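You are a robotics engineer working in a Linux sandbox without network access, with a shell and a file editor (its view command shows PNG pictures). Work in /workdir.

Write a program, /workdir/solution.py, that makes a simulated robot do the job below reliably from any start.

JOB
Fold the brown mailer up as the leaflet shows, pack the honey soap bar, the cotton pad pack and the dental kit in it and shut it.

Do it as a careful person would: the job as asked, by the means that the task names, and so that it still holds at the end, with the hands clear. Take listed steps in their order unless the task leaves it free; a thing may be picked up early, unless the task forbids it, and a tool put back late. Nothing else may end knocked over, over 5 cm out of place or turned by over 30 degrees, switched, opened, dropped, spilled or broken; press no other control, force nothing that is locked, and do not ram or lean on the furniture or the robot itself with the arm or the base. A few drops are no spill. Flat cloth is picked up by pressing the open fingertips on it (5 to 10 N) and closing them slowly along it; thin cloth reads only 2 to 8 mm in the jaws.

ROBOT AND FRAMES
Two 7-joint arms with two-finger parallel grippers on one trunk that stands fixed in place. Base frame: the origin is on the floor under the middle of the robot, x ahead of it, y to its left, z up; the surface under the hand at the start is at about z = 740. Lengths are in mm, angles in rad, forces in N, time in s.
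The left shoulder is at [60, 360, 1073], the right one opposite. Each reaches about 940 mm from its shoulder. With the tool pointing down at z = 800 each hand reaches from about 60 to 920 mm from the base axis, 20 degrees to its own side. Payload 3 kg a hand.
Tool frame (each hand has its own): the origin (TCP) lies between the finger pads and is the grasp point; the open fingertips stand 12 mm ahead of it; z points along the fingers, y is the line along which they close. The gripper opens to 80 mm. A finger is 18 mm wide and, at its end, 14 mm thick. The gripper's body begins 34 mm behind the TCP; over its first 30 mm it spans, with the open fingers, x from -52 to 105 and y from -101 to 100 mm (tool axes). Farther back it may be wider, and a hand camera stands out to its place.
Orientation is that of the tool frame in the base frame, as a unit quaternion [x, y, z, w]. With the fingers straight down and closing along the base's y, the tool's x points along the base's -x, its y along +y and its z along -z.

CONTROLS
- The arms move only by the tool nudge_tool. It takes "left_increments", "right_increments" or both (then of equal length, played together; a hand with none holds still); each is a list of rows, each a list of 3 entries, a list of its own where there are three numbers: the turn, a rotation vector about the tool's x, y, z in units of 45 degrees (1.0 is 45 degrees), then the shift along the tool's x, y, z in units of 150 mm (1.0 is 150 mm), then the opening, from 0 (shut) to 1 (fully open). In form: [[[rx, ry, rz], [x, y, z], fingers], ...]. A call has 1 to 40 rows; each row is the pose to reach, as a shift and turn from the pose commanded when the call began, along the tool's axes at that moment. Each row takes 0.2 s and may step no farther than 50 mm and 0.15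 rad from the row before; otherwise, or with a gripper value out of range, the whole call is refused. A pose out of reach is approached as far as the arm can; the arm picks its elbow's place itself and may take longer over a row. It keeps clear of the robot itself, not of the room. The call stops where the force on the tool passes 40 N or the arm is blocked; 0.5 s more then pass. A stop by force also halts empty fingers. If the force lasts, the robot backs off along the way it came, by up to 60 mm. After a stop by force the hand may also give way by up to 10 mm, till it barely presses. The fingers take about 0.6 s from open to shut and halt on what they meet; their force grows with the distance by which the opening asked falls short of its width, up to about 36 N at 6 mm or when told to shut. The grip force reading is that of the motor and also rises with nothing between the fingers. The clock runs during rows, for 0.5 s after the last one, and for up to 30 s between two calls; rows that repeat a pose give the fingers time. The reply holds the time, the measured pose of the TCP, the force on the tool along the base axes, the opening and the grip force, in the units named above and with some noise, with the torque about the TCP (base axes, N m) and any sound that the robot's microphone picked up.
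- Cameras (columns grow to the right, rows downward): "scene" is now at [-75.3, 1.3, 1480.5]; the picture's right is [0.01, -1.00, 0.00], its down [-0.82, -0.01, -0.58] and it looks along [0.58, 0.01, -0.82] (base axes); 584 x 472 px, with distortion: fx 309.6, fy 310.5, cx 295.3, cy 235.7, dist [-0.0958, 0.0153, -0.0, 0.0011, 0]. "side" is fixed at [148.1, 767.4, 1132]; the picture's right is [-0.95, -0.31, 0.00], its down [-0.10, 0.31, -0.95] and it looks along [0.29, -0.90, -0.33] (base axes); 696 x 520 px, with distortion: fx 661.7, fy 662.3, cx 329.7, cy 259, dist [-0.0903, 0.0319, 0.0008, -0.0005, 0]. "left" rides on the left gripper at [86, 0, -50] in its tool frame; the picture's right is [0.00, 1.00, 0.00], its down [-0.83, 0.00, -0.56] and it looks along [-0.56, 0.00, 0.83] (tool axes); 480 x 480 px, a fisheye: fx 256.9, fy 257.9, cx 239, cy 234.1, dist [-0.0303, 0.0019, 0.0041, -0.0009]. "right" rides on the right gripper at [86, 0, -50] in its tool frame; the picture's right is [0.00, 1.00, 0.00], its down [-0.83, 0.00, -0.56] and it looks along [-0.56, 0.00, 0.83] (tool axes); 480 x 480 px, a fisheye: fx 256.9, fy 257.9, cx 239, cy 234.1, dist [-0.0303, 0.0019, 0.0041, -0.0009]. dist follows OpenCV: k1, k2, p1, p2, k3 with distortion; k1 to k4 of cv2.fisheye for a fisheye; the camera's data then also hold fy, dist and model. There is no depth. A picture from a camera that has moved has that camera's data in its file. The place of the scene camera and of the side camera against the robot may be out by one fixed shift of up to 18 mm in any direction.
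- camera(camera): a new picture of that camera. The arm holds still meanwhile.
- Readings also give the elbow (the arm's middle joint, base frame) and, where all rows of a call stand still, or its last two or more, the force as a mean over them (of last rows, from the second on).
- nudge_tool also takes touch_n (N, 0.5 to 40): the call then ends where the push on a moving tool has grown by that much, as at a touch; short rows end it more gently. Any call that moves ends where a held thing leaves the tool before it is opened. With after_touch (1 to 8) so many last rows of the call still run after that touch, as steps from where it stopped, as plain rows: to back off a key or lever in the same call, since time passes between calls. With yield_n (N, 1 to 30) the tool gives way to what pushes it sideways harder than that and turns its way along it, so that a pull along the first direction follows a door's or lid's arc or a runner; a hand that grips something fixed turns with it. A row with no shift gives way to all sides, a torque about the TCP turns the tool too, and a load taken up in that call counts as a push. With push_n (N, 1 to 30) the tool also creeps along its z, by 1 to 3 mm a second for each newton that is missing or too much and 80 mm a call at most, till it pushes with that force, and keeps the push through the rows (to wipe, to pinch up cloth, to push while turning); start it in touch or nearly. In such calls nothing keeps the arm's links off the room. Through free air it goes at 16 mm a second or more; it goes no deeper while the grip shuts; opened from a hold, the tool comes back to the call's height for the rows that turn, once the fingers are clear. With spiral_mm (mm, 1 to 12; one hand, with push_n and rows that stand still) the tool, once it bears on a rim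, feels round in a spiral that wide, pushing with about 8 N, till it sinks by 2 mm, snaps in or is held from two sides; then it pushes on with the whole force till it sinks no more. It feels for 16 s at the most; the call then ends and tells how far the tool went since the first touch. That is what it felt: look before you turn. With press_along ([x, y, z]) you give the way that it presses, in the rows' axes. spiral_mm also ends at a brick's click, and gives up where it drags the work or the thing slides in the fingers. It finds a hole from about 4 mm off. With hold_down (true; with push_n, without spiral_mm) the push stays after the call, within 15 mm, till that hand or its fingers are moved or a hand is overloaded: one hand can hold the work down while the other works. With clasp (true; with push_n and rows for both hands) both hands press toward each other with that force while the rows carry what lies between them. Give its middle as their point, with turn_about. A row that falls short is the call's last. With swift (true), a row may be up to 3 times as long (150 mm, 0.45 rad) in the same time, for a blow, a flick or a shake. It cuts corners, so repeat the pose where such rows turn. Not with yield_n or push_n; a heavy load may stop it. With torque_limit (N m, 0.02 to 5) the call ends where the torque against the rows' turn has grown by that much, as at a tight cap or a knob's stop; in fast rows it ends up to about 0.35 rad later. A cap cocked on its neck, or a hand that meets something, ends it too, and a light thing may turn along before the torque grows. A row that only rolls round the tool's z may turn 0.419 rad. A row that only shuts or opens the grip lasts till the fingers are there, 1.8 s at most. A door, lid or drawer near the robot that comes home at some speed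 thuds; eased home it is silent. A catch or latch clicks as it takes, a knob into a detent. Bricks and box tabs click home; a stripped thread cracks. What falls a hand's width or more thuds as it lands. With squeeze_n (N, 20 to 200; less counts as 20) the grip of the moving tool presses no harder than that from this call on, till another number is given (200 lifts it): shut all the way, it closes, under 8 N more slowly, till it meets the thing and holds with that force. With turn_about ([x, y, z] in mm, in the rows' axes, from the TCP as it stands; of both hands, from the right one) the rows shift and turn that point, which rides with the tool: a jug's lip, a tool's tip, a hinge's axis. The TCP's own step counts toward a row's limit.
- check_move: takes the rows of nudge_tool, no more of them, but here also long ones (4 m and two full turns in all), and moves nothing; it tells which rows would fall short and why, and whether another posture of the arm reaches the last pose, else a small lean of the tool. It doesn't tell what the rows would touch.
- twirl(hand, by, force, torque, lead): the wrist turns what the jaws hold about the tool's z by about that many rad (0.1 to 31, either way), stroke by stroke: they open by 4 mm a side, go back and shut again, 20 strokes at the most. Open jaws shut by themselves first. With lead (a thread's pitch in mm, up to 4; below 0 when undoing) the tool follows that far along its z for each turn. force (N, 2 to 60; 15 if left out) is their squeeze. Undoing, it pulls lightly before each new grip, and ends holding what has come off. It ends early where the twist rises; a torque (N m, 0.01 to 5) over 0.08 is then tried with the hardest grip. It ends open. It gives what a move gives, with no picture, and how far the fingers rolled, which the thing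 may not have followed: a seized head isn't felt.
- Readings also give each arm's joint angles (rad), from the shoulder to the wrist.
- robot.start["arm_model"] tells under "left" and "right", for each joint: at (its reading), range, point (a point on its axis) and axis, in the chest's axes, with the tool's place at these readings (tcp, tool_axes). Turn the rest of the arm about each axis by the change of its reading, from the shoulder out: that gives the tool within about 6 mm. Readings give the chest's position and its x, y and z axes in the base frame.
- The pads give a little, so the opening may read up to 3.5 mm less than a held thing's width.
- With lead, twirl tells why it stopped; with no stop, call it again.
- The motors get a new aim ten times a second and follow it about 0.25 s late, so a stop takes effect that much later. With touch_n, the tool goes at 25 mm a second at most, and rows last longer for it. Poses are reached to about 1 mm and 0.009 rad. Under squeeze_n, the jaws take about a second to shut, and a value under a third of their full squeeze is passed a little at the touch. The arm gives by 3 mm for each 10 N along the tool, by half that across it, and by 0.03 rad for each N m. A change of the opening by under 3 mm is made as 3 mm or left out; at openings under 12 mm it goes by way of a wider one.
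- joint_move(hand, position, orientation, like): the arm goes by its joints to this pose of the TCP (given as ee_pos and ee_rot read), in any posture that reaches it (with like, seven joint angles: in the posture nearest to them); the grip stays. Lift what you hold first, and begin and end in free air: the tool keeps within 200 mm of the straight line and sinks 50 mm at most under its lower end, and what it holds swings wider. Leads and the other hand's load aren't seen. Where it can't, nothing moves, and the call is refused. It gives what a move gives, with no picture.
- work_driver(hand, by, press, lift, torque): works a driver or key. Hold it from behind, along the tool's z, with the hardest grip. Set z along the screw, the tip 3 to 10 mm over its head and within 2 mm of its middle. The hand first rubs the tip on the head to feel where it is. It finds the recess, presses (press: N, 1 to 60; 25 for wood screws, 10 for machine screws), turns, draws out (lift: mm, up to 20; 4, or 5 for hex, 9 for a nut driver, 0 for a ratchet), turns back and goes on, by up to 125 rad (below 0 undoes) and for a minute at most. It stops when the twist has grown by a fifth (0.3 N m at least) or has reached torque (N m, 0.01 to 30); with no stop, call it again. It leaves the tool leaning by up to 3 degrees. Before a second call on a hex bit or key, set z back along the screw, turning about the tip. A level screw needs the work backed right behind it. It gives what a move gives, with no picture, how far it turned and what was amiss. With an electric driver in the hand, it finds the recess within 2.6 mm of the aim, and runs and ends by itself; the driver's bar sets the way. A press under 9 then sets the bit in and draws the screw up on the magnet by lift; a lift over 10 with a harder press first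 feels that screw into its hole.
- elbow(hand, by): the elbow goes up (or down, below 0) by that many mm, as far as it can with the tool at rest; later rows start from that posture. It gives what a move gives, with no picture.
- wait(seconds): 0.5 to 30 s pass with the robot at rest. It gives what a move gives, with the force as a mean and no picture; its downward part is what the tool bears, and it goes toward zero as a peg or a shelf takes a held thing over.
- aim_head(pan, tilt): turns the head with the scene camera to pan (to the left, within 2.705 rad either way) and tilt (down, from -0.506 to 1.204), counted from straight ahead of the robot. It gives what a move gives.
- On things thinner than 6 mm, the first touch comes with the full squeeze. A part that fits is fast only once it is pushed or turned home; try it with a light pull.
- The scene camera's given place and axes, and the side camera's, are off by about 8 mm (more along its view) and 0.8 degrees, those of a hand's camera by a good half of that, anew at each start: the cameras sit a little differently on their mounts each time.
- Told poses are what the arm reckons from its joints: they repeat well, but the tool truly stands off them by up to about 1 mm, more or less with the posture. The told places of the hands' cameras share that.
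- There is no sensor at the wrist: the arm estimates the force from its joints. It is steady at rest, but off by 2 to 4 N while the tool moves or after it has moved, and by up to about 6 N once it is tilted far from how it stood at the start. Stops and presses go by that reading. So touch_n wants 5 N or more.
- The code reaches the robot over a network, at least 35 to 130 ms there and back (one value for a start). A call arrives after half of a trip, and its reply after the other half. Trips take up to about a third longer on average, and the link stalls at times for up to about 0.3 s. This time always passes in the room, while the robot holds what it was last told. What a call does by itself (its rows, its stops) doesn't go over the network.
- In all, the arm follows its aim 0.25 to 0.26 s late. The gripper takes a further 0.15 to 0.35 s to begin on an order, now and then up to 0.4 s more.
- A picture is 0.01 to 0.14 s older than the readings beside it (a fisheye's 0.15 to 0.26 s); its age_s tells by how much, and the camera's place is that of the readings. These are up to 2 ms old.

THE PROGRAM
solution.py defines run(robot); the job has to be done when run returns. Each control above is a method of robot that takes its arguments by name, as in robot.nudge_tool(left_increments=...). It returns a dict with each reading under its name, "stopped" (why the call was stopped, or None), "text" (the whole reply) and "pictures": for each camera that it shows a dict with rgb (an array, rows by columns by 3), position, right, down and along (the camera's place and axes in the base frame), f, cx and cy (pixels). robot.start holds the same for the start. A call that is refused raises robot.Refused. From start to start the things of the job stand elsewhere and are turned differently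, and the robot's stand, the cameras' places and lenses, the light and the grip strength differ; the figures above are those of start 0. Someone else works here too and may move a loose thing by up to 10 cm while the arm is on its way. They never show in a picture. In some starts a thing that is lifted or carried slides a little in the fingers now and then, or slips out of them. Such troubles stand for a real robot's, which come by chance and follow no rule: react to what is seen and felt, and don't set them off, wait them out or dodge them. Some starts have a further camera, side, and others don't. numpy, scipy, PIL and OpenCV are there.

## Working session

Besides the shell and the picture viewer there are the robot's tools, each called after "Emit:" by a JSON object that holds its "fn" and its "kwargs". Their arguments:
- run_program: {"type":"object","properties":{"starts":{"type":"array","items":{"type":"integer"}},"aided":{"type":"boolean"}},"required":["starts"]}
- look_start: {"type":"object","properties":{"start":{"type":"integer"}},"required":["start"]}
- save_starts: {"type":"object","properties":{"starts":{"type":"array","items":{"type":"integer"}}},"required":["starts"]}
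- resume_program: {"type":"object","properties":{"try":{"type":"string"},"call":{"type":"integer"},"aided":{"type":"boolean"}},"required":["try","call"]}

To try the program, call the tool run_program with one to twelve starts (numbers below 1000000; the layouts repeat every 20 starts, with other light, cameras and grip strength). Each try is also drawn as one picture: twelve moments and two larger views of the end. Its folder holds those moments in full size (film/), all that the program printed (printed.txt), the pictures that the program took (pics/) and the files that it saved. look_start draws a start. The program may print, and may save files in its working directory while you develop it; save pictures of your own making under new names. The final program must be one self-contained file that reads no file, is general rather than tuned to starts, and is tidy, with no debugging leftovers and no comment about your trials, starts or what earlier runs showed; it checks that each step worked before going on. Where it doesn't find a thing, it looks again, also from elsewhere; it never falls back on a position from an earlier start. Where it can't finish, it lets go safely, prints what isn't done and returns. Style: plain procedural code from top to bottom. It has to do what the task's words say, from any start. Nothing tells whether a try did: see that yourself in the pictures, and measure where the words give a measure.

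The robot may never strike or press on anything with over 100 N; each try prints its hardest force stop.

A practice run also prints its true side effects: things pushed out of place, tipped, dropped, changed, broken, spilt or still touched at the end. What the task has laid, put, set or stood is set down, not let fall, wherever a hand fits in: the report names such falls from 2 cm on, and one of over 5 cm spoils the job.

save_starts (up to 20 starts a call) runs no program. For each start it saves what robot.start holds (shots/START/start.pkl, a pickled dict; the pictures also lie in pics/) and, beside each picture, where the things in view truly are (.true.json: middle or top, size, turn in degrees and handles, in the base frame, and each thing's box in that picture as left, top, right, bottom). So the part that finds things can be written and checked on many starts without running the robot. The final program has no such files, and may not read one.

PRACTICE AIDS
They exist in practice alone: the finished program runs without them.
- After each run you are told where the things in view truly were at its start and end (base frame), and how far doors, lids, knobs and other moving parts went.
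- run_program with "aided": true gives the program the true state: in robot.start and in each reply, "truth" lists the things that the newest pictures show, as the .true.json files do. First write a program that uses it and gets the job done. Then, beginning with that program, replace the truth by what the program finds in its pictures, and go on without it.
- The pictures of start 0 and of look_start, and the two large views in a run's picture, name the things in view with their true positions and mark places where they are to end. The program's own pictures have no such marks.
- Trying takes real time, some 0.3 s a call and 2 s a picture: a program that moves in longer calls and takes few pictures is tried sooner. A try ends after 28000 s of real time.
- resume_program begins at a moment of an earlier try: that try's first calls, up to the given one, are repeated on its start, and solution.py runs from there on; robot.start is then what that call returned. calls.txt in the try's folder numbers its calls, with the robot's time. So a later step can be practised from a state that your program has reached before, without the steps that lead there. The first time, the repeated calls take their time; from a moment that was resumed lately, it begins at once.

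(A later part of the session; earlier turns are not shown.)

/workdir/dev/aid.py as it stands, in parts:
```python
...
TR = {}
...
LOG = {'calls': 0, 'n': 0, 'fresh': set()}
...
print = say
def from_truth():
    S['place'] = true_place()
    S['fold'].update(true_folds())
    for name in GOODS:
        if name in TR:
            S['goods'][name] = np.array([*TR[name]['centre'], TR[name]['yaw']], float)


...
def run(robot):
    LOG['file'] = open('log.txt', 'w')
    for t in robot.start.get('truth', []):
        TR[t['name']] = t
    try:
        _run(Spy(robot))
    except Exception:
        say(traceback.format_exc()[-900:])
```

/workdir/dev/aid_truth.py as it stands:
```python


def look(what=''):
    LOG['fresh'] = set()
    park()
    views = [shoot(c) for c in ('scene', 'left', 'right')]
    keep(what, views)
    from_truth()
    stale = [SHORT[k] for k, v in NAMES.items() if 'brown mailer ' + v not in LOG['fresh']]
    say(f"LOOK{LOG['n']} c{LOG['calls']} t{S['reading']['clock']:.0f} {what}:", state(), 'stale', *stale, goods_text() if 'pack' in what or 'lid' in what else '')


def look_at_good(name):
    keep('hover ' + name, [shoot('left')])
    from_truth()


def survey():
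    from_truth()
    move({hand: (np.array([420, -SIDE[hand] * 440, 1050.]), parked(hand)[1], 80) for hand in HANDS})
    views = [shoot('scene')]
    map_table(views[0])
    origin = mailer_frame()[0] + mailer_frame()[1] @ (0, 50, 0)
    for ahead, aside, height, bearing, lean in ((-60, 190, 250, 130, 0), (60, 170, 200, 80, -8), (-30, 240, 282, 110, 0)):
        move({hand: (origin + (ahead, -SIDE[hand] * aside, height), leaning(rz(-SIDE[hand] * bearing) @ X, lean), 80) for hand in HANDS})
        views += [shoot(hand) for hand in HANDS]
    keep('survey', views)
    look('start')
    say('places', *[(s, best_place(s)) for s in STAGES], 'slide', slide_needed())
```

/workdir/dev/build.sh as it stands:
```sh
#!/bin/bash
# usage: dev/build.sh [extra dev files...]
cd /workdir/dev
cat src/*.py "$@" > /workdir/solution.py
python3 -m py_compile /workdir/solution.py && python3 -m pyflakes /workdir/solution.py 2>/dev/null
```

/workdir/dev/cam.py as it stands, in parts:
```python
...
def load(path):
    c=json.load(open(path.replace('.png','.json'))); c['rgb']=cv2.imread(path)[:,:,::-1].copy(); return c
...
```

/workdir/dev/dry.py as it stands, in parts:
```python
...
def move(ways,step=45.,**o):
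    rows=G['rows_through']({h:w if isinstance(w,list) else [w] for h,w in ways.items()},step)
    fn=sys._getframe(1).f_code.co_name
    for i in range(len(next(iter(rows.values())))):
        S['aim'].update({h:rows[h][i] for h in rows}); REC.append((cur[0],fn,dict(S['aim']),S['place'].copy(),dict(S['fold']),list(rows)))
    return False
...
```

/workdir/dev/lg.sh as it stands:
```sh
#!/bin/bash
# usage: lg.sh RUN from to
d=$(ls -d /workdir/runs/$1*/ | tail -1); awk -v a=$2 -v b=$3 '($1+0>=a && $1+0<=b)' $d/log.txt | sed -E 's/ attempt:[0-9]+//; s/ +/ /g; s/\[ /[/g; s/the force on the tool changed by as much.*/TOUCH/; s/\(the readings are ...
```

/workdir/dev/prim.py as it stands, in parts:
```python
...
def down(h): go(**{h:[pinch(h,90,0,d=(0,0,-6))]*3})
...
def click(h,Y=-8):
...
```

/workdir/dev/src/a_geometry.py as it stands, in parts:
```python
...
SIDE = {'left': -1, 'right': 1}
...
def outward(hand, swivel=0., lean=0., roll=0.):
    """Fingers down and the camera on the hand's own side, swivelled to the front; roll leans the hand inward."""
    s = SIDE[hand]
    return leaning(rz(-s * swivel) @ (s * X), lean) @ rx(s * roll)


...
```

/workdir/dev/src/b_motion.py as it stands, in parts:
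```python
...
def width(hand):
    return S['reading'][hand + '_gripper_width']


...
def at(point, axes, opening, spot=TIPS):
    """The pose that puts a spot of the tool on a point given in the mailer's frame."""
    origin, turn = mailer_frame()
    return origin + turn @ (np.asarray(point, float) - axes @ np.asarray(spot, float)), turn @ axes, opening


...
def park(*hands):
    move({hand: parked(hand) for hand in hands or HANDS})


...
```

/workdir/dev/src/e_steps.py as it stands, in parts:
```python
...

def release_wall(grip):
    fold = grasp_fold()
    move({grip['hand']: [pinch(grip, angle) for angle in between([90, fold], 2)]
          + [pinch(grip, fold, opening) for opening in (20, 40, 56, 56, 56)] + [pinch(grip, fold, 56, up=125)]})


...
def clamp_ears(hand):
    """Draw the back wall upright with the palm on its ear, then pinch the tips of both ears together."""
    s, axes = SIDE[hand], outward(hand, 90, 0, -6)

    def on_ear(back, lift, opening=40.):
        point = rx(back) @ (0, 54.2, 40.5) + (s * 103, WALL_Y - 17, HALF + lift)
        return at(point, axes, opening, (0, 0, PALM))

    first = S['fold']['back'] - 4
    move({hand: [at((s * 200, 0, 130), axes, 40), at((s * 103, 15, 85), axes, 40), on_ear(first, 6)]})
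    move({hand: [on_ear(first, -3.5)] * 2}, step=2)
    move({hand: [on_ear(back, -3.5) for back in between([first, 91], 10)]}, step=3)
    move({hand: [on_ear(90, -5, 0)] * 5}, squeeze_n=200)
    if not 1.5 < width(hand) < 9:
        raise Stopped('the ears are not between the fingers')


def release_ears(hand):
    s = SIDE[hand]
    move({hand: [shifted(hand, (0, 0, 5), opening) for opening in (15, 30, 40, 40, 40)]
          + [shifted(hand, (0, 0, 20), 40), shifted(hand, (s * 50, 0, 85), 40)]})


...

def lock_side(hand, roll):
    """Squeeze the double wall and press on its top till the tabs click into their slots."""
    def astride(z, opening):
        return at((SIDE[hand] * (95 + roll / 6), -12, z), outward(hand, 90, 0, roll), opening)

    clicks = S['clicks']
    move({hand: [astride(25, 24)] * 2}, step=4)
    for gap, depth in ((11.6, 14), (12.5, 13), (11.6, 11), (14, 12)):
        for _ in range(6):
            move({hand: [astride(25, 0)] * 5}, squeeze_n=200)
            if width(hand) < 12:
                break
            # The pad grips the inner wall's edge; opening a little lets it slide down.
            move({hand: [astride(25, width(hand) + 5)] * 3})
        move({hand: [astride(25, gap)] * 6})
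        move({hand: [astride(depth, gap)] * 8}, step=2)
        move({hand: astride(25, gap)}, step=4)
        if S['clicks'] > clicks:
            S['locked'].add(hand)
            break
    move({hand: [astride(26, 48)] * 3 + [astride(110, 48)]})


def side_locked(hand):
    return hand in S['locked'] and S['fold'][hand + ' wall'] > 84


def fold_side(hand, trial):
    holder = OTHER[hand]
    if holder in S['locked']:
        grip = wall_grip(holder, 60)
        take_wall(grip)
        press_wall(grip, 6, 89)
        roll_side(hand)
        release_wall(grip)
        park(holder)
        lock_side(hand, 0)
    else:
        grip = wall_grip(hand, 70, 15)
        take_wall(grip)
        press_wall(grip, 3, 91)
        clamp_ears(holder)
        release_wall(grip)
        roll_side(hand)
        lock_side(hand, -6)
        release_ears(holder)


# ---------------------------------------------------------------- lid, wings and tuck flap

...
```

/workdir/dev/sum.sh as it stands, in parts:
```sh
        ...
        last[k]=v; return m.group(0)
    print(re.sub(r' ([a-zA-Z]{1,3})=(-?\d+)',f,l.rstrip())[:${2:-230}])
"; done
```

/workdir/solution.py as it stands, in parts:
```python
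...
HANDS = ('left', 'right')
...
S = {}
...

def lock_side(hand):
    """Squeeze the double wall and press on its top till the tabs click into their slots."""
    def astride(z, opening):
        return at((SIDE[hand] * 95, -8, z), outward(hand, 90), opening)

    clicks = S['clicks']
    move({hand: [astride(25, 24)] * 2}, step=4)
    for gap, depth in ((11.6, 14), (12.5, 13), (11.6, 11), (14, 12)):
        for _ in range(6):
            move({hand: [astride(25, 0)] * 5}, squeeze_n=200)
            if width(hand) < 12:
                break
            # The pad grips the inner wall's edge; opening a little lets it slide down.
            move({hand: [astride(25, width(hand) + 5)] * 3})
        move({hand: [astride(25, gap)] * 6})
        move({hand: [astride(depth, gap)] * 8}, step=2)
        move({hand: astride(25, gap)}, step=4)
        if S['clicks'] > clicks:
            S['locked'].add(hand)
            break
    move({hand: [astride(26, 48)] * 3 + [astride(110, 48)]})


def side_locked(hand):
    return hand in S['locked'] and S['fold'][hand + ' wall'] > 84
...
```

```bash
cd /workdir; cat > dev/res.sh <<'E'
#!/bin/bash
# usage: res.sh RUN_startN lookNumber [stop-after text] [extra files]; builds a resumable solution.py
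cat > /workdir/dev/_res.py <<P


def survey():
    d = pickle.load(open('/workdir/runs/$1/look$(printf %02d $2).pkl', 'rb'))
    aim = S['aim']
    S.update(d['S'])
    S['aim'] = {h: (*aim[h][:2], d['S']['aim'][h][2]) for h in HANDS}
    TR.update({k: v for k, v in d['truth'].items()})
    from_truth()


_look = look


def look(what=''):
    _look(what)
    if '$3' and '$3' in what:
        raise SystemExit
P
/workdir/dev/build.sh aid.py aid_truth.py _res.py ${@:4}
python3 -c "
import pickle; d=pickle.load(open('/workdir/runs/$1/look$(printf %02d $2).pkl','rb')); print('resume at call',d['call'],d['what'])"
E
chmod +x dev/res.sh; sed -i 's/    except Exception:/    except SystemExit:\n        pass\n    except Exception:/' dev/aid.py
cat > dev/f.sh <<'E'
#!/bin/bash
# usage: f.sh RUN from to ; compact call lines, only changed angles
/workdir/dev/lg.sh $1 $2 $3 400 | sed -E 's/q\[[^]]*\]//g; s/ (fold_side|fold_box|shut_box|pack_goods):[0-9]+//; s/ +/ /g; s/; the commanded.*//' | python3 -c "
import sys,re
last={}
for l in sys.stdin:
    def f(m):
        k,v=m.group(1),int(m.group(2)); o=last.get(k)
        if o is not None and abs(o-v)<1: return ''
        last[k]=v; return m.group(0)
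    def g(m):
        o=last.get('M'); last['M']=m.group(0)
        return '' if o==m.group(0) else m.group(0)
    print(re.sub(r' M\[.*?t\d+',g,re.sub(r' ([a-zA-Z]{1,3})=(-?\d+)',f,l.rstrip()))[:230])
"
E
chmod +x dev/f.sh; dev/res.sh 066_start12 8 'lock the left'; dev/f.sh 066_start3 330 350;  dev/f.sh 066_start2 380 396
```

```text
resume at call 134 crease the right side
330 t794 settle:290 F=90 B=90 L=-43 T=41 lfe=90 lbe=90 lo=90 lt=89 li=90 lg=94 rfe=90 rbe=90 ro=90 rt=88 ri=92 rg=92 M[477, -130, 741] y-86 t0
331 t799 raise_lid:917 |l [0 -68 38] F[-1 -1 -2] w70 |r [0 144 168] F[-1 2 -1] w79
332 t804 raise_lid:919 |l [0 -68 39] F[0 0 -1] w70 |r [1 73 123] F[3 2 0] w79 F=91 B=91 L=-38 T=115 rt=87 M[475, -127, 741] y-86 t0
333 t813 raise_lid:921 |l [0 -68 38] F[0 0 -1] w70 |r [0 73 123] F[2 3 -1] w79
334 t818 raise_lid:922 |l [0 -68 38] F[0 -1 -1] w70 |r [0 -13 136] F[0 5 -1] w79 L=20 T=68 M[476, -127, 744] y-86 t3
335 t826 raise_lid:923 |l [0 -68 38] F[0 -1 -1] w70 |r [0 -13 136] F[0 5 -1] w79
336 t828 raise_lid:924 |l [0 -68 38] F[0 0 -1] w70 |r [0 20 136] F[1 1 -1] w79 L=6 T=80 M[475, -127, 741] y-86 t0
337 t831 raise_lid:925 |l [-1 -167 133] F[-1 0 0] w70 |r [0 28 226] F[0 3 -1] w79 L=5 T=67
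338 t835 park:280
339 t836 park:280 look:1182
343 t839 settle:290
344 t843 shut_lid:943 |r [0 49 176] F[2 0 0] w79
345 t851 shut_lid:946 |r [0 -25 95] F[2 9 26] w50 L=58 T=103 M[485, -127, 742] y-86 t1
346 t852 shut_lid:947 |r [0 -42 78] F[1 5 1] w80 L=65 T=68 M[479, -128, 741] y-87 t0
347 t854 shut_lid:948 |r [-1 -45 86] F[3 13 31] w81 L=61 T=62 M[478, -128, 741] y-87 t0
348 t855 shut_lid:949 |r [0 -44 87] F[0 2 0] w80 L=58 T=64 M[471, -129, 741] y-87 t0 !! stopped in row 2 (right hand): the force on the tool passed its limit at 44 N
349 t856 withdraw:310 |r [-1 -45 87] F[-1 2 0] w80 L=59 M[470, -128, 741] y-87 t0
350 t858 withdraw:310 |r [-1 -45 87] F[-1 1 0] w80
380 t882 raise_lid:917 |l [0 -68 39] F[0 1 -1] w71 |r [-1 142 167] F[2 -1 -1] w80 F=90 B=90 L=-43 T=42 lfe=90 lbe=90 lo=90 lt=89 li=90 lg=93 rfe=90 rbe=90 ro=90 rt=87 ri=92 rg=92 M[438, -130, 741] y-86 t0
381 t888 raise_lid:919 |l [0 -68 39] F[1 2 1] w71 |r [-1 71 123] F[2 -1 2] w80 F=91 B=91 L=-37 T=115 M[435, -127, 741] y-86 t0
382 t896 raise_lid:921 |l [0 -68 39] F[1 2 1] w71 |r [-1 71 122] F[2 0 2] w80
383 t901 raise_lid:922 |l [0 -68 39] F[1 1 -1] w71 |r [-1 -15 135] F[1 0 -2] w80 L=21 T=68 M[437, -128, 744] y-86 t3
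384 t910 raise_lid:923 |l [0 -68 39] F[1 2 -1] w71 |r [-1 -15 135] F[1 0 -2] w80
385 t912 raise_lid:924 |l [0 -68 39] F[1 3 -1] w71 |r [-1 18 135] F[2 -3 -3] w80 L=7 T=79 M[436, -128, 741] y-86 t0
386 t915 raise_lid:925 |l [0 -167 134] F[-2 0 -1] w71 |r [-1 26 225] F[3 -1 -1] w80 L=5 T=68
387 t919 park:280
388 t920 park:280 look:1182
392 t923 shut_lid:943 |r [-1 47 175] F[1 0 -1] w80
393 t931 shut_lid:946 |r [-1 -27 95] F[6 2 26] w50 L=58 T=104 M[443, -128, 743] y-86 t1
394 t933 shut_lid:947 |r [0 -43 77] F[3 -1 1] w80 L=65 T=68 M[437, -129, 741] y-86 t0
395 t934 shut_lid:948 |r [-1 -45 87] F[1 -1 2] w80 L=58 T=66 M[430, -128, 741] y-87 t0 !! stopped in row 6 (right hand): the force on the tool passed its limit at 40 N
396 t936 withdraw:310 |r [-1 -46 87] F[2 -1 0] w80 L=59
```

Emit:
{"fn": "resume_program", "kwargs": {"try": "066_start12", "call": 134, "aided": true}}

```text
start 12: the program ran to its end; ended at 494 s after 65 calls; force stops 1, the hardest at 45 N; side effects: none; picture: runs/067_start12/film.png
truly, at the start (base frame, mm): brown mailer middle [475.0, -120.0, 741.0], turned 143.0 degrees; honey soap bar middle [503.0, 227.0, 753.0], turned 82.0 degrees; brown mailer inside top [473.0, -123.0, 743.0], turned 143.0 degrees; cotton pad pack middle [424.0, 254.0, 752.0], turned 75.0 degrees; dental kit middle [354.0, 277.0, 752.0], turned 69.0 degrees; brown mailer front wall middle [530.0, -48.0, 741.0], turned to 0.0 degrees (shut 90.0, open 0.0); brown mailer left outer wall middle [580.0, -199.0, 741.0], turned to -0.0 degrees (shut 90.0, open 0.0); brown mailer left front ear middle [625.0, -122.0, 741.0], turned to -0.0 degrees (shut 90.0, open 0.0); brown mailer left wall top middle [608.0, -221.0, 741.0], turned to 0.0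 degrees (shut 90.0, open 0.0); brown mailer back wall middle [421.0, -191.0, 741.0], turned to -0.0 degrees (shut 90.0, open 0.0); brown mailer left back ear middle [518.0, -263.0, 741.0], turned to 0.0 degrees (shut 90.0, open 0.0); brown mailer left inner wall middle [636.0, -242.0, 741.0], turned to 0.0 degrees (shut 90.0, open 0.0); welcome goods tray middle [432.0, 251.0, 744.0], turned 72.0 degrees; brown mailer right front ear middle [433.0, 24.0, 741.0], turned to -0.0 degrees (shut 90.0, open 0.0); brown mailer right outer wall middle [371.0, -40.0, 741.0], turned to -0.0 degrees (shut 90.0, open 0.0); brown mailer right back ear middle [326.0, -117.0, 741.0], turned to 0.0 degrees (shut 90.0, open 0.0)
truly, at the end (base frame, mm): brown mailer middle [458.0, -115.0, 759.0], turned -89.0 degrees; honey soap bar middle [503.0, 227.0, 753.0], turned 82.0 degrees; brown mailer inside top [463.0, -115.0, 759.0], turned -89.0 degrees; cotton pad pack middle [424.0, 254.0, 752.0], turned 75.0 degrees; dental kit middle [354.0, 277.0, 752.0], turned 69.0 degrees; brown mailer left front ear middle [401.0, -18.0, 817.0], turned to 80.5 degrees (shut 90.0, open 0.0); brown mailer right front ear middle [405.0, -219.0, 816.0], turned to 74.1 degrees (shut 90.0, open 0.0); brown mailer right inner wall middle [469.0, -315.0, 780.0], turned to 0.1 degrees (shut 90.0, open 0.0); brown mailer right wall top middle [466.0, -281.0, 773.0], turned to 0.2 degrees (shut 90.0, open 0.0); brown mailer left inner wall middle [454.0, 87.0, 761.0], turned to 0.2 degrees (shut 90.0, open 0.0); brown mailer left wall top middle [455.0, 51.0, 760.0], turned to 0.2 degrees (shut 90.0, open 0.0); brown mailer left outer wall middle [455.0, 16.0, 760.0], turned to 0.7 degrees (shut 90.0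, open 0.0); brown mailer right outer wall middle [463.0, -246.0, 766.0], turned to 12.1 degrees (shut 90.0, open 0.0); brown mailer front wall middle [383.0, -117.0, 802.0], turned to 33.0 degrees (shut 90.0, open 0.0); brown mailer left back ear middle [542.0, -20.0, 767.0], turned to 92.7 degrees (shut 90.0, open 0.0); welcome goods tray middle [432.0, 251.0, 744.0], turned 72.0 degrees
truly, parts that move: brown mailer front wall turns from 90 (shut) to 0 (open) degrees: 0 at the start, -39 to 121.8 on the way, 33 at the end; brown mailer left outer wall turns from 90 (shut) to 0 (open) degrees: -0 at the start, -8.9 to 5 on the way, 0.7 at the end; brown mailer left front ear turns from 90 (shut) to 0 (open) degrees: -0 at the start, -0 to 160.4 on the way, 80.5 at the end; brown mailer left wall top turns from 90 (shut) to 0 (open) degrees: 0 at the start, 0 to 0.2 on the way, 0.2 at the end; brown mailer back wall turns from 90 (shut) to 0 (open) degrees: -0 at the start, -0 to 138.2 on the way, 17.8 at the end; brown mailer left back ear turns from 90 (shut) to 0 (open) degrees: 0 at the start, -0.8 to 159.2 on the way, 92.7 at the end; brown mailer left inner wall turns from 90 (shut) to 0 (open) degrees: 0 at the start, 0 to 0.2 on the way, 0.2 at the end; brown mailer right front ear turns from 90 (shut) to 0 (open) degrees: -0 at the start, -0 to 157.1 on the way, 74.1 at the end
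```

```bash
cd /workdir; dev/f.sh 067_start12 0 22; grep '^##' runs/067_start12/log.txt | cut -c1-200
```

```text
1 t363 settle:290 F=67 B=69 lfe=94 lbe=93 rfe=91 rbe=94 ro=30 M[493, -170, 741] y-86 t0
2 t365 settle:290
3 t368 slide_flat:560 |r [11 69 13] F[0 -1 6] w79 F=65 B=39 L=2 rfe=92 M[473, -158, 772] y-75 t32
4 t371 touch_down:260 slide_flat:561 |r [11 69 10] F[1 -1 4] w78 B=27 L=5 T=3 M[469, -160, 764] y-75 t23 !! stopped in row 11 (right hand): TOUCH
5 t372 slide_flat:562 |r [11 69 8] F[0 -1 9] w79 B=22 L=7 M[468, -160, 761] y-75 t19
6 t377 slide_flat:563 |r [-40 -5 65] F[1 0 -2] w79 B=31 M[394, -113, 771] y-76 t30
7 t380 park:280
8 t380 park:280 look:1183 look:1223
## LOOK1 c11 t380 slide the mailer within reach: stale B L T rbe rg soap[-304 188 13]y-22t0 pad[-349 118 12]y-29t0 kit[-388 56 12]y-35t0
12 t385 settle:290
13 t388 settle:290
14 t391 take_wall:501 fold_back_wall:645 |l [-65 -64 36] F[-1 0 4] w56 F=36 B=32 M[451, -117, 744] y-92 t3
15 t393 take_wall:502 fold_back_wall:645 |l [-65 -64 36] F[0 1 1] w0 F=34 B=33 M[438, -111, 747] y-85 t6
## fold up the back wall: the front wall is not between the fingers
16 t394 withdraw:310 |l [-65 -65 36] F[0 0 3] w24 F=33 B=34 M[446, -110, 743] y-87 t2
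17 t396 withdraw:310 |l [-65 -65 36] F[0 0 3] w24
18 t398 withdraw:310 |l [-89 -79 100] F[0 1 2] w24 F=52 M[445, -110, 741] y-87 t0
19 t400 withdraw:310 |l [-89 -79 100] F[1 1 1] w24
20 t404 withdraw:310
21 t404 withdraw:310
22 t407 park:280 look:1183 look:1223
## LOOK2 c25 t407 fold up the back wall: stale F B L T lg rg
## fold up the back wall: stopped in row 8 (left hand): the force on the tool passed its limit at 45 N
## LOOK3 c47 t466 fold up the back wall: F=33 B=22 L=36 lfe=84 rfe=74 rbe=58 ro=12 M[446, -126, 763] y-91 t22 stale B L T lbe lg rg
## fold up the back wall: the front wall is not between the fingers
## LOOK4 c59 t486 fold up the back wall: B=18 lfe=80 rbe=59 M[458, -115, 759] y-89 t18 stale B L T lg rbe rg
## Not done: fold up the back wall, and the steps after it.
## LOOK1 c11 t380 slide the mailer within reach: F=65 B=31 T=3 lfe=94 lbe=93 rfe=92 rbe=94 ro=30 M[394, -113, 771] y-76 t30 stale B L T rbe rg soap[-304  188   13]y-22t0 pad[-349  118   12]y-29t0 kit[
## fold up the back wall: the front wall is not between the fingers
## LOOK2 c25 t407 fold up the back wall: F=52 B=34 T=3 lfe=94 lbe=93 rfe=92 rbe=94 ro=30 M[445, -110, 741] y-87 t0 stale F B L T lg rg 
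## fold up the back wall: stopped in row 8 (left hand): the force on the tool passed its limit at 45 N (the readings are from after the stop); the commanded pose is now the measured one
## LOOK3 c47 t466 fold up the back wall: F=33 B=22 L=36 lfe=84 lbe=93 rfe=74 rbe=58 ro=12 M[446, -126, 763] y-91 t22 stale B L T lbe lg rg 
## fold up the back wall: the front wall is not between the fingers
## LOOK4 c59 t486 fold up the back wall: F=33 B=18 L=36 lfe=80 lbe=93 rfe=74 rbe=59 ro=12 M[458, -115, 759] y-89 t18 stale B L T lg rbe rg 
## Not done: fold up the back wall, and the steps after it.
```

View /workdir/runs/067_start12/film.png

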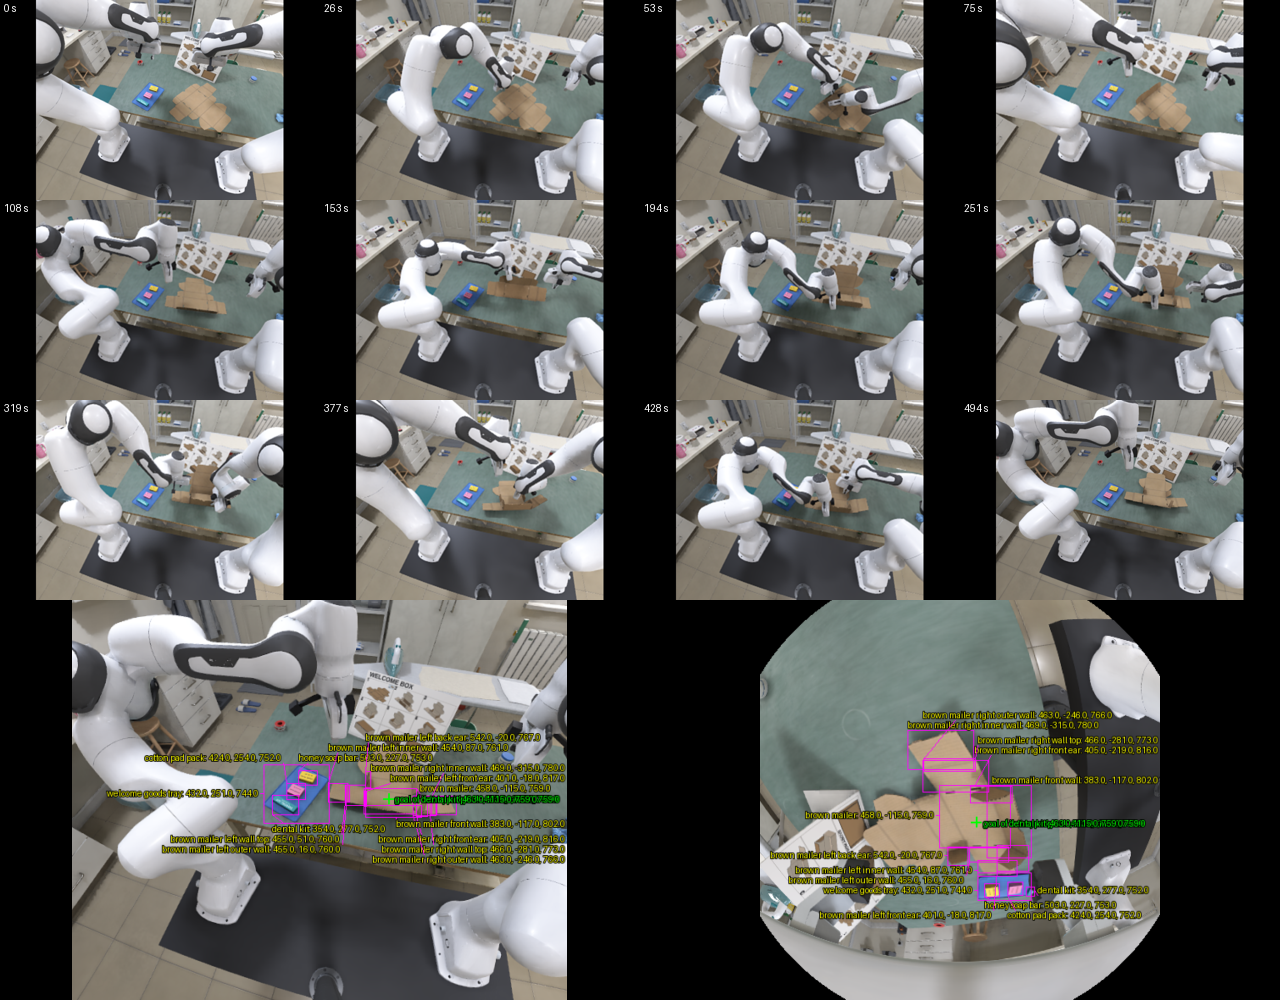

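```bash
cd /workdir; python3 - <<'E'
p='dev/res.sh'; s=open(p).read()
s=s.replace("# usage: res.sh RUN_startN lookNumber [stop-after text] [extra files]","# usage: res.sh RUN_startN lookNumber 'first step' 'last step' [extra files]")
a=s.index("_look = look"); b=s.index("P\n/workdir")
s=s[:a]+'''_attempt = attempt


def attempt(what, *a, **k):
    LOG['on'] = LOG.get('on') or '$3' in what
    if LOG['on']:
        _attempt(what, *a, **k)
        if '$4' and '$4' in what:
            raise SystemExit
'''+s[b:]
s=s.replace("${@:4}","${@:5}")
open(p,'w').write(s)
E
dev/res.sh 066_start12 8 'lock the right' 'lock the left'
```

```text
resume at call 134 crease the right side
```

Emit:
{"fn": "resume_program", "kwargs": {"try": "066_start12", "call": 134, "aided": true}}

```text
start 12: the program ran to its end; ended at 536 s after 81 calls; force stops 0; side effects: none; picture: runs/068_start12/film.png
truly, at the start (base frame, mm): brown mailer middle [475.0, -120.0, 741.0], turned 143.0 degrees; honey soap bar middle [503.0, 227.0, 753.0], turned 82.0 degrees; brown mailer inside top [473.0, -123.0, 743.0], turned 143.0 degrees; cotton pad pack middle [424.0, 254.0, 752.0], turned 75.0 degrees; dental kit middle [354.0, 277.0, 752.0], turned 69.0 degrees; brown mailer front wall middle [530.0, -48.0, 741.0], turned to 0.0 degrees (shut 90.0, open 0.0); brown mailer left outer wall middle [580.0, -199.0, 741.0], turned to -0.0 degrees (shut 90.0, open 0.0); brown mailer left front ear middle [625.0, -122.0, 741.0], turned to -0.0 degrees (shut 90.0, open 0.0); brown mailer left wall top middle [608.0, -221.0, 741.0], turned to 0.0 degrees (shut 90.0, open 0.0); brown mailer back wall middle [421.0, -191.0, 741.0], turned to -0.0 degrees (shut 90.0, open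 0.0); brown mailer left back ear middle [518.0, -263.0, 741.0], turned to 0.0 degrees (shut 90.0, open 0.0); brown mailer left inner wall middle [636.0, -242.0, 741.0], turned to 0.0 degrees (shut 90.0, open 0.0); welcome goods tray middle [432.0, 251.0, 744.0], turned 72.0 degrees; brown mailer right front ear middle [433.0, 24.0, 741.0], turned to -0.0 degrees (shut 90.0, open 0.0); brown mailer right outer wall middle [371.0, -40.0, 741.0], turned to -0.0 degrees (shut 90.0, open 0.0); brown mailer right back ear middle [326.0, -117.0, 741.0], turned to 0.0 degrees (shut 90.0, open 0.0)
truly, at the end (base frame, mm): brown mailer middle [495.0, -169.0, 741.0], turned -85.0 degrees; honey soap bar middle [503.0, 227.0, 753.0], turned 82.0 degrees; brown mailer inside top [499.0, -168.0, 743.0], turned -85.0 degrees; cotton pad pack middle [424.0, 254.0, 752.0], turned 75.0 degrees; dental kit middle [354.0, 277.0, 752.0], turned 69.0 degrees; brown mailer left lid wing middle [544.0, -53.0, 863.0], turned to -1.1 degrees (shut 90.0, open 0.0); brown mailer right lid wing middle [565.0, -274.0, 863.0], turned to -0.6 degrees (shut 90.0, open 0.0); brown mailer left wall top middle [486.0, -74.0, 807.0], turned to 88.6 degrees (shut 90.0, open 0.0); brown mailer tuck flap middle [555.0, -163.0, 947.0], turned to 0.0 degrees (shut 90.0, open 0.0); brown mailer right wall top middle [504.0, -264.0, 807.0], turned to 82.8 degrees (shut 90.0, open 0.0); brown mailer left outer wall middle [486.0, -71.0, 774.0], turned to 89.6 degrees (shut 90.0, open 0.0); brown mailer right front ear middle [472.0, -266.0, 773.0], turned to 89.5 degrees (shut 90.0, open 0.0); brown mailer right outer wall middle [504.0, -267.0, 774.0], turned to 89.6 degrees (shut 90.0, open 0.0); brown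 mailer left inner wall middle [486.0, -78.0, 775.0], turned to 90.8 degrees (shut 90.0, open 0.0); brown mailer left front ear middle [454.0, -77.0, 773.0], turned to 89.5 degrees (shut 90.0, open 0.0); brown mailer right inner wall middle [503.0, -260.0, 775.0], turned to 96.5 degrees (shut 90.0, open 0.0)
truly, parts that move: brown mailer front wall turns from 90 (shut) to 0 (open) degrees: 0 at the start, 0 to 90.8 on the way, 89.2 at the end; brown mailer left outer wall turns from 90 (shut) to 0 (open) degrees: -0 at the start, -0 to 90.4 on the way, 89.6 at the end; brown mailer left front ear turns from 90 (shut) to 0 (open) degrees: -0 at the start, -0 to 93.8 on the way, 89.5 at the end; brown mailer left wall top turns from 90 (shut) to 0 (open) degrees: 0 at the start, 0 to 98 on the way, 88.6 at the end; brown mailer back wall turns from 90 (shut) to 0 (open) degrees: -0 at the start, -0 to 91.6 on the way, 89.2 at the end; brown mailer left back ear turns from 90 (shut) to 0 (open) degrees: 0 at the start, 0 to 94.5 on the way, 89.5 at the end; brown mailer left inner wall turns from 90 (shut) to 0 (open) degrees: 0 at the start, 0 to 111 on the way, 90.8 at the end; brown mailer right front ear turns from 90 (shut) to 0 (open) degrees: -0 at the start, -0 to 90.9 on the way, 89.5 at the end
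```

```bash
cd /workdir; dev/f.sh 068_start12 0 70 | grep -v "^## LOOK"
```

```text
1 t362 take_wall:501 |r [65 -64 36] F[1 0 0] w56 F=68 B=69 lfe=94 lbe=93 rfe=91 rbe=94 ro=30 M[493, -170, 741] y-86 t0
2 t363 take_wall:502 |r [65 -64 36] F[1 0 0] w3 F=78 B=68 M[494, -171, 742] y-86 t0
3 t365 take_wall:505 |r [66 -57 37] F[1 -1 -1] w3 F=89 B=69 M[494, -171, 742] y-86 t1
4 t366 press_wall:509 |r [66 -56 36] F[1 -1 6] w3 F=91 M[494, -172, 741] y-86 t0
5 t371 clamp_ears:755 |l [-99 29 28] F[0 1 2] w40 |r [65 -56 36] F[0 -1 6] w3 M[494, -171, 741] y-86 t0
6 t373 clamp_ears:756 |l [-98 29 20] F[-1 0 4] w40 |r [65 -56 36] F[0 -1 6] w3 lbe=94
7 t377 clamp_ears:757 |l [-99 2 7] F[-1 2 3] w40 |r [65 -56 36] F[0 -2 6] w3 B=92
8 t379 clamp_ears:758 |l [-99 2 8] F[-1 2 6] w4 |r [66 -56 36] F[1 -1 5] w3 B=91 lfe=84 lbe=84
9 t382 release_wall:514 |l [-98 2 9] F[-1 -2 11] w3 |r [66 -81 114] F[0 1 -1] w56 F=85 B=89 lfe=87 lbe=87 lo=4 ro=29 M[492, -171, 749] y-87 t5
10 t387 roll_side:784 |l [-98 2 9] F[-1 -2 12] w3 |r [254 -8 52] F[2 1 -2] w50 lfe=88 lo=5 ro=30 M[493, -170, 750] y-86 t5
11 t392 roll_side:785 |l [-98 2 9] F[-3 0 11] w3 |r [153 -8 96] F[2 0 1] w80 lbe=88 lo=4 ro=82 rt=5 ri=4 M[494, -170, 749] y-86 t4
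12 t398 roll_side:790 |l [-99 1 9] F[-3 0 12] w4 |r [106 -8 19] F[0 0 2] w80 lfe=86 lbe=86 rfe=90 rbe=93 ro=90 rt=95 ri=55 M[494, -169, 742] y-85 t0
13 t399 roll_side:791 |l [-98 1 9] F[-1 1 9] w4 |r [94 -8 22] F[-1 -1 2] w28 F=86 lfe=83 lbe=83 rfe=89 rbe=90 ro=89 rt=93 ri=70 M[494, -173, 742] y-85 t0
14 t400 lock_side:800 |l [-98 1 9] F[1 0 8] w4 |r [92 -11 26] F[-1 1 1] w25 lbe=82 rt=94 ri=68 M[494, -174, 744] y-86 t1
15 t402 lock_side:803 |l [-98 1 9] F[1 1 9] w4 |r [95 -11 27] F[5 0 4] w16 lfe=82 rt=77 ri=93 M[494, -174, 743] y-86 t1
16 t405 lock_side:807 |l [-98 1 8] F[2 1 8] w4 |r [95 -11 28] F[0 1 1] w20 rt=74 ri=99 M[494, -174, 744] y-86 t1
17 t407 lock_side:803 |l [-98 1 9] F[1 0 9] w4 |r [95 -11 27] F[0 1 -1] w14 rt=73 ri=100
18 t408 lock_side:807 |l [-98 1 8] F[1 0 9] w4 |r [95 -11 28] F[0 1 1] w19 rfe=90 M[494, -174, 744] y-86 t2
19 t410 lock_side:803 |l [-98 1 8] F[0 0 10] w4 |r [96 -11 28] F[1 1 0] w14 rt=72 ri=101 M[494, -174, 744] y-86 t1
20 t411 lock_side:807 |l [-98 1 8] F[2 1 8] w4 |r [95 -12 28] F[0 0 1] w19 ri=102
21 t413 lock_side:803 |l [-98 1 8] F[2 0 8] w4 |r [96 -12 28] F[0 0 0] w14 ro=90
22 t415 lock_side:807 |l [-98 1 8] F[0 0 10] w4 |r [95 -11 28] F[0 0 1] w19 rt=71 ri=103
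23 t417 lock_side:803 |l [-98 1 8] F[1 0 9] w4 |r [96 -11 28] F[0 0 0] w13 ri=104
24 t418 lock_side:807 |l [-98 1 8] F[0 0 10] w4 |r [95 -11 28] F[0 0 2] w18
25 t420 lock_side:803 |l [-98 1 8] F[0 -1 9] w4 |r [96 -11 27] F[2 0 0] w12 rt=70 ri=106
26 t422 lock_side:807 |l [-98 1 8] F[1 0 8] w4 |r [95 -11 28] F[0 -1 2] w17 ri=108
27 t424 lock_side:808 |l [-98 1 8] F[0 0 10] w4 |r [96 -11 28] F[1 -1 2] w12 lfe=83
28 t427 lock_side:809 |l [-99 1 8] F[1 1 9] w4 |r [95 -11 24] F[10 -6 27] w12 lbe=83 rt=69 ri=109 M[494, -173, 741] y-86 t0
29 t429 lock_side:810 |l [-99 1 8] F[-2 -1 10] w4 |r [95 -11 26] F[7 0 1] w12 M[494, -172, 743] y-86 t1
30 t431 lock_side:803 |l [-99 1 8] F[-1 0 10] w4 |r [95 -12 26] F[5 0 0] w11 lfe=84 lbe=84 rt=77 ri=103 M[493, -172, 743] y-86 t1
31 t433 lock_side:808 |l [-99 1 9] F[1 0 8] w4 |r [95 -12 26] F[0 1 2] w12 lfe=85 lbe=85 rt=79 ri=100
32 t436 lock_side:809 |l [-98 1 9] F[2 2 10] w4 |r [94 -11 22] F[2 -6 24] w13 rt=84 ri=97 M[494, -171, 741] y-86 t0 !! heard: click, click
33 t437 lock_side:810 |l [-99 1 9] F[-2 -1 12] w4 |r [94 -11 26] F[2 0 1] w13 rt=83 ri=96 M[494, -171, 744] y-86 t1
34 t439 lock_side:814 |l [-99 1 9] F[-3 -1 11] w4 |r [93 -12 111] F[0 0 -1] w48 lo=2 M[494, -171, 745] y-86 t2
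35 t442 release_ears:765 |l [-149 2 90] F[-1 0 0] w40 |r [93 -12 110] F[0 0 -1] w48 M[495, -170, 741] y-85 t0
36 t446 park:280
37 t446 park:280 look:1183
41 t450 take_wall:501 crease_side:739 |l [-62 -55 35] F[1 2 2] w56 F=87
42 t452 take_wall:502 crease_side:739 |l [-62 -55 35] F[2 2 2] w3 F=89 M[498, -169, 742] y-85 t0
43 t453 take_wall:505 crease_side:739 |l [-62 -55 35] F[2 2 2] w3
44 t457 crease_side:740 |l [-109 -56 50] F[3 2 6] w3 F=90 lfe=87 lbe=87 lo=60 M[492, -121, 827] y-85 t60
45 t463 crease_side:741 |l [-110 -56 50] F[3 1 6] w3 M[492, -120, 827] y-85 t60
46 t466 crease_side:742 |l [-62 -56 36] F[0 0 1] w3 lo=31 M[497, -169, 742] y-85 t0
47 t470 release_wall:514 crease_side:743 |l [-62 -55 114] F[-1 1 1] w56 M[497, -169, 741] y-85 t0
48 t473 park:280
49 t474 park:280 look:1183
53 t477 take_wall:501 |r [54 -57 37] F[0 0 -1] w56
54 t479 take_wall:502 |r [55 -57 37] F[0 1 -2] w3 M[498, -170, 742] y-85 t0
55 t480 take_wall:505 |r [54 -57 37] F[0 1 -2] w3
56 t481 press_wall:509 |r [55 -57 37] F[1 -1 15] w3 M[498, -170, 742] y-85 t1
57 t486 roll_side:784 |l [-255 -7 52] F[0 0 -1] w50 |r [55 -57 37] F[1 -1 14] w3
58 t491 roll_side:785 |l [-155 -8 96] F[-1 1 2] w80 |r [55 -57 37] F[1 -1 15] w3 F=89 lfe=89 lo=84 lt=6 li=6 M[498, -170, 742] y-85 t0
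59 t496 roll_side:790 |l [-108 -6 17] F[1 1 6] w80 |r [55 -57 37] F[1 0 14] w3 lfe=90 lbe=90 lo=89 lt=98 li=55 M[498, -170, 741] y-85 t0
60 t498 roll_side:791 |l [-94 -8 22] F[6 -1 5] w28 |r [51 -58 37] F[-7 -1 13] w3 lt=97 li=65 M[497, -166, 741] y-84 t0
61 t501 release_wall:514 |l [-96 -7 22] F[1 -1 5] w28 |r [55 -57 116] F[2 0 -2] w56 M[497, -164, 741] y-85 t0
62 t504 park:280 |l [-96 -7 22] F[1 -1 5] w28
63 t505 lock_side:800 |l [-96 -10 25] F[-1 0 1] w24 li=64 M[495, -161, 742] y-84 t0
64 t507 lock_side:803 |l [-95 -11 25] F[1 -1 1] w9 lo=90 lt=71 li=110 M[495, -169, 742] y-85 t0
65 t508 lock_side:808 |l [-95 -10 25] F[1 0 2] w12 lt=70 li=109 M[495, -169, 741] y-85 t0
66 t512 lock_side:809 |l [-94 -10 24] F[-6 -4 25] w12 lt=69 li=110
67 t513 lock_side:810 |l [-95 -10 25] F[1 -1 1] w12 li=109
68 t515 lock_side:803 |l [-95 -10 25] F[1 -1 1] w9 li=111 M[495, -169, 742] y-85 t0
69 t517 lock_side:808 |l [-95 -10 25] F[0 -1 1] w14 lt=71 li=104 M[495, -167, 742] y-85 t0
70 t520 lock_side:809 |l [-95 -10 24] F[-6 -4 27] w14 M[495, -168, 741] y-85 t0
```

```bash
cd /workdir; dev/f.sh 068_start12 63 81 | grep -v "^## LOOK"; for r in 066_start2:263:272 066_start3:214:223 066_start3:178:190; do IFS=: read a b c <<<$r; echo; dev/f.sh $a $b $c; done
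```

```text
63 t505 lock_side:800 |l [-96 -10 25] F[-1 0 1] w24 F=89 B=89 lfe=90 lbe=90 lo=89 lt=97 li=64 rfe=90 rbe=90 ro=90 rt=83 ri=96 M[495, -161, 742] y-84 t0
64 t507 lock_side:803 |l [-95 -11 25] F[1 -1 1] w9 lo=90 lt=71 li=110 M[495, -169, 742] y-85 t0
65 t508 lock_side:808 |l [-95 -10 25] F[1 0 2] w12 lt=70 li=109 M[495, -169, 741] y-85 t0
66 t512 lock_side:809 |l [-94 -10 24] F[-6 -4 25] w12 lt=69 li=110
67 t513 lock_side:810 |l [-95 -10 25] F[1 -1 1] w12 li=109
68 t515 lock_side:803 |l [-95 -10 25] F[1 -1 1] w9 li=111 M[495, -169, 742] y-85 t0
69 t517 lock_side:808 |l [-95 -10 25] F[0 -1 1] w14 lt=71 li=104 M[495, -167, 742] y-85 t0
70 t520 lock_side:809 |l [-95 -10 24] F[-6 -4 27] w14 M[495, -168, 741] y-85 t0
71 t521 lock_side:810 |l [-95 -10 25] F[0 -1 1] w13 M[495, -167, 742] y-85 t0
72 t523 lock_side:803 |l [-95 -10 25] F[0 -1 1] w9 lt=75 li=105 M[495, -169, 742] y-85 t0
73 t525 lock_side:808 |l [-95 -10 25] F[0 -1 1] w12 li=104 M[495, -169, 741] y-85 t0
74 t528 lock_side:809 |l [-94 -10 22] F[-2 -4 26] w12 lt=90 li=91 !! heard: click, click
75 t530 lock_side:810 |l [-96 -11 25] F[0 -2 1] w12 lt=89
76 t532 lock_side:814 |l [-95 -11 110] F[0 1 -1] w48
77 t535 park:280
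78 t536 park:280 look:1183

263 t626 roll_side:786 |l [-155 -9 96] F[-2 1 -2] w79 |r [57 -58 36] F[4 -3 12] w3 F=89 B=88 lfe=89 lbe=85 lo=84 lt=6 li=6 rfe=90 rbe=90 ro=90 rt=88 ri=92 M[495, -263, 742] y-86 t0
264 t631 roll_side:791 |l [-108 -9 17] F[-1 -1 2] w80 |r [57 -58 36] F[3 -2 10] w3 lfe=90 lbe=90 lo=89 lt=98 li=54 M[496, -263, 741] y-86 t0
265 t632 roll_side:792 |l [-95 -10 22] F[1 -1 5] w29 |r [53 -58 36] F[-5 -1 10] w3 lbe=89 lt=97 li=64 M[494, -258, 741] y-85 t0
266 t636 release_wall:514 |l [-96 -9 22] F[-2 1 4] w28 |r [56 -58 116] F[3 -1 -2] w56 lbe=90 lt=98 M[494, -256, 741] y-86 t0
267 t638 park:280 |l [-96 -9 22] F[-2 0 5] w28 li=63
268 t639 lock_side:801 |l [-96 -8 25] F[-2 -1 -2] w24 lt=97 li=64 M[495, -254, 742] y-86 t1
269 t641 lock_side:804 |l [-96 -8 25] F[-2 1 0] w9 lo=90 lt=76 li=104 M[495, -261, 742] y-86 t0
270 t643 lock_side:809 |l [-96 -8 25] F[-1 1 -2] w11 lt=80 li=100 M[495, -261, 741] y-86 t0
271 t646 lock_side:810 |l [-95 -8 22] F[-5 -2 16] w12 B=89 lt=89 li=90 !! heard: click, click
272 t647 lock_side:811 |l [-96 -8 25] F[0 -1 0] w11

214 t541 roll_side:786 |l [-154 -9 96] F[-2 1 -1] w80 |r [56 -59 37] F[2 -1 14] w3 F=89 B=88 lfe=89 lbe=86 lo=84 lt=6 li=5 rfe=90 rbe=90 ro=90 rt=88 ri=92 M[509, -242, 742] y-81 t0
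215 t546 roll_side:791 |l [-107 -8 18] F[-1 1 5] w80 |r [56 -59 37] F[3 -1 13] w3 lfe=90 lbe=90 lo=89 lt=98 li=52 M[509, -242, 741] y-81 t0
216 t547 roll_side:792 |l [-95 -10 22] F[0 -2 6] w29 |r [52 -59 37] F[-6 1 12] w3 lbe=89 lt=96 li=66 M[508, -238, 741] y-81 t0
217 t551 release_wall:514 |l [-96 -9 22] F[0 -1 6] w28 |r [55 -58 116] F[2 1 -3] w56 F=90 lt=97 li=65 M[508, -237, 741] y-81 t0
218 t554 park:280 |l [-96 -9 22] F[-1 -1 6] w28
219 t555 lock_side:801 |l [-96 -9 25] F[-1 0 -1] w24 lbe=90 lt=96 M[507, -235, 742] y-81 t0
220 t557 lock_side:804 |l [-96 -8 25] F[-2 1 -1] w9 F=89 lo=90 lt=76 li=105 M[509, -242, 742] y-81 t0
221 t559 lock_side:809 |l [-96 -8 25] F[-2 0 -1] w12 lt=79 li=100 M[509, -242, 741] y-81 t0
222 t562 lock_side:810 |l [-94 -8 22] F[-5 0 15] w12 B=89 lt=89 li=90 !! heard: click, click
223 t563 lock_side:811 |l [-95 -9 25] F[-1 0 -1] w12 M[508, -242, 741] y-81 t0

178 t464 lock_side:811 |r [94 -9 25] F[2 1 -2] w10 F=83 B=83 lfe=89 lbe=86 rfe=90 rbe=90 ro=90 rt=69 ri=110 M[510, -241, 742] y-81 t0
179 t466 lock_side:804 |r [94 -9 25] F[2 0 -2] w9 rt=70 M[510, -241, 742] y-81 t1
180 t468 lock_side:809 |r [94 -9 25] F[2 0 -2] w12 ri=106 M[510, -242, 742] y-81 t0
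181 t471 lock_side:810 |r [94 -8 24] F[5 -7 27] w12 M[510, -242, 741] y-81 t0
182 t472 lock_side:811 |r [94 -9 25] F[3 0 -2] w12 F=82 B=82 M[510, -243, 742] y-81 t0
183 t474 lock_side:804 |r [94 -9 25] F[3 0 -2] w9 rt=68 ri=112 M[510, -241, 742] y-81 t0
184 t477 lock_side:809 |r [94 -9 25] F[1 0 -2] w9 rt=69 ri=111
185 t480 lock_side:810 |r [94 -8 24] F[5 -6 32] w9 F=83 B=83 rt=73 ri=107
186 t481 lock_side:811 |r [94 -9 25] F[0 1 -2] w9 rt=74 ri=106 M[509, -241, 742] y-81 t1
187 t483 lock_side:804 |r [94 -9 26] F[0 1 -2] w9 M[509, -241, 742] y-81 t0
188 t485 lock_side:809 |r [94 -9 26] F[0 1 -2] w14 M[509, -241, 741] y-81 t0
189 t488 lock_side:810 |r [93 -9 22] F[2 -4 26] w14 F=84 B=84 rt=88 ri=93 M[510, -241, 741] y-81 t0 !! heard: click, click
190 t490 lock_side:811 |r [95 -9 26] F[0 1 -1] w14 F=87 B=88 ri=92 M[510, -242, 741] y-81 t0
```

```bash
cd /workdir
python3 - <<'E'
p='dev/src/e_steps.py'; s=open(p).read()
s=s.replace("s, axes = SIDE[hand], outward(hand, 90, 0, -6)","s, axes = SIDE[hand], outward(hand, 90)").replace("s * 103","s * 98")
a=s.index('def lock_side'); b=s.index('def side_locked')
s=s[:a]+'''def lock_side(hand):
    """Squeeze the double wall, which brings its tabs over their slots, and press on its top till they click."""
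    def astride(z, opening):
        return at((SIDE[hand] * 95, -8, z), outward(hand, 90), opening)

    clicks = S['clicks']
    move({hand: [astride(25, 24)] * 2}, step=4)
    for depth in (15, 14, 13, 13):
        for _ in range(6):
            move({hand: [astride(25, 0)] * 5}, squeeze_n=200)
            if width(hand) < 10.5:
                break
            # The pad grips the inner wall's edge; opening a little lets it slide down.
            move({hand: [astride(25, width(hand) + 5)] * 3})
        move({hand: [astride(depth, 0)] * 3}, step=2)
        move({hand: [astride(depth, 13)] * 7})
        move({hand: astride(25, 13)}, step=4)
        if S['clicks'] > clicks:
            S['locked'].add(hand)
            break
    move({hand: [astride(26, 48)] * 3 + [astride(110, 48)]})


'''+s[b:]
s=s.replace('''        release_wall(grip)
        park(holder)
        lock_side(hand, 0)
''','''        release_wall(grip)
''').replace('''        lock_side(hand, -6)
        release_ears(holder)
''','''        release_ears(holder)
    park(holder)
    lock_side(hand)
''')
open(p,'w').write(s)
E
dev/res.sh 066_start12 8 'lock the right' 'lock the left'
```

```text
resume at call 134 crease the right side
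```

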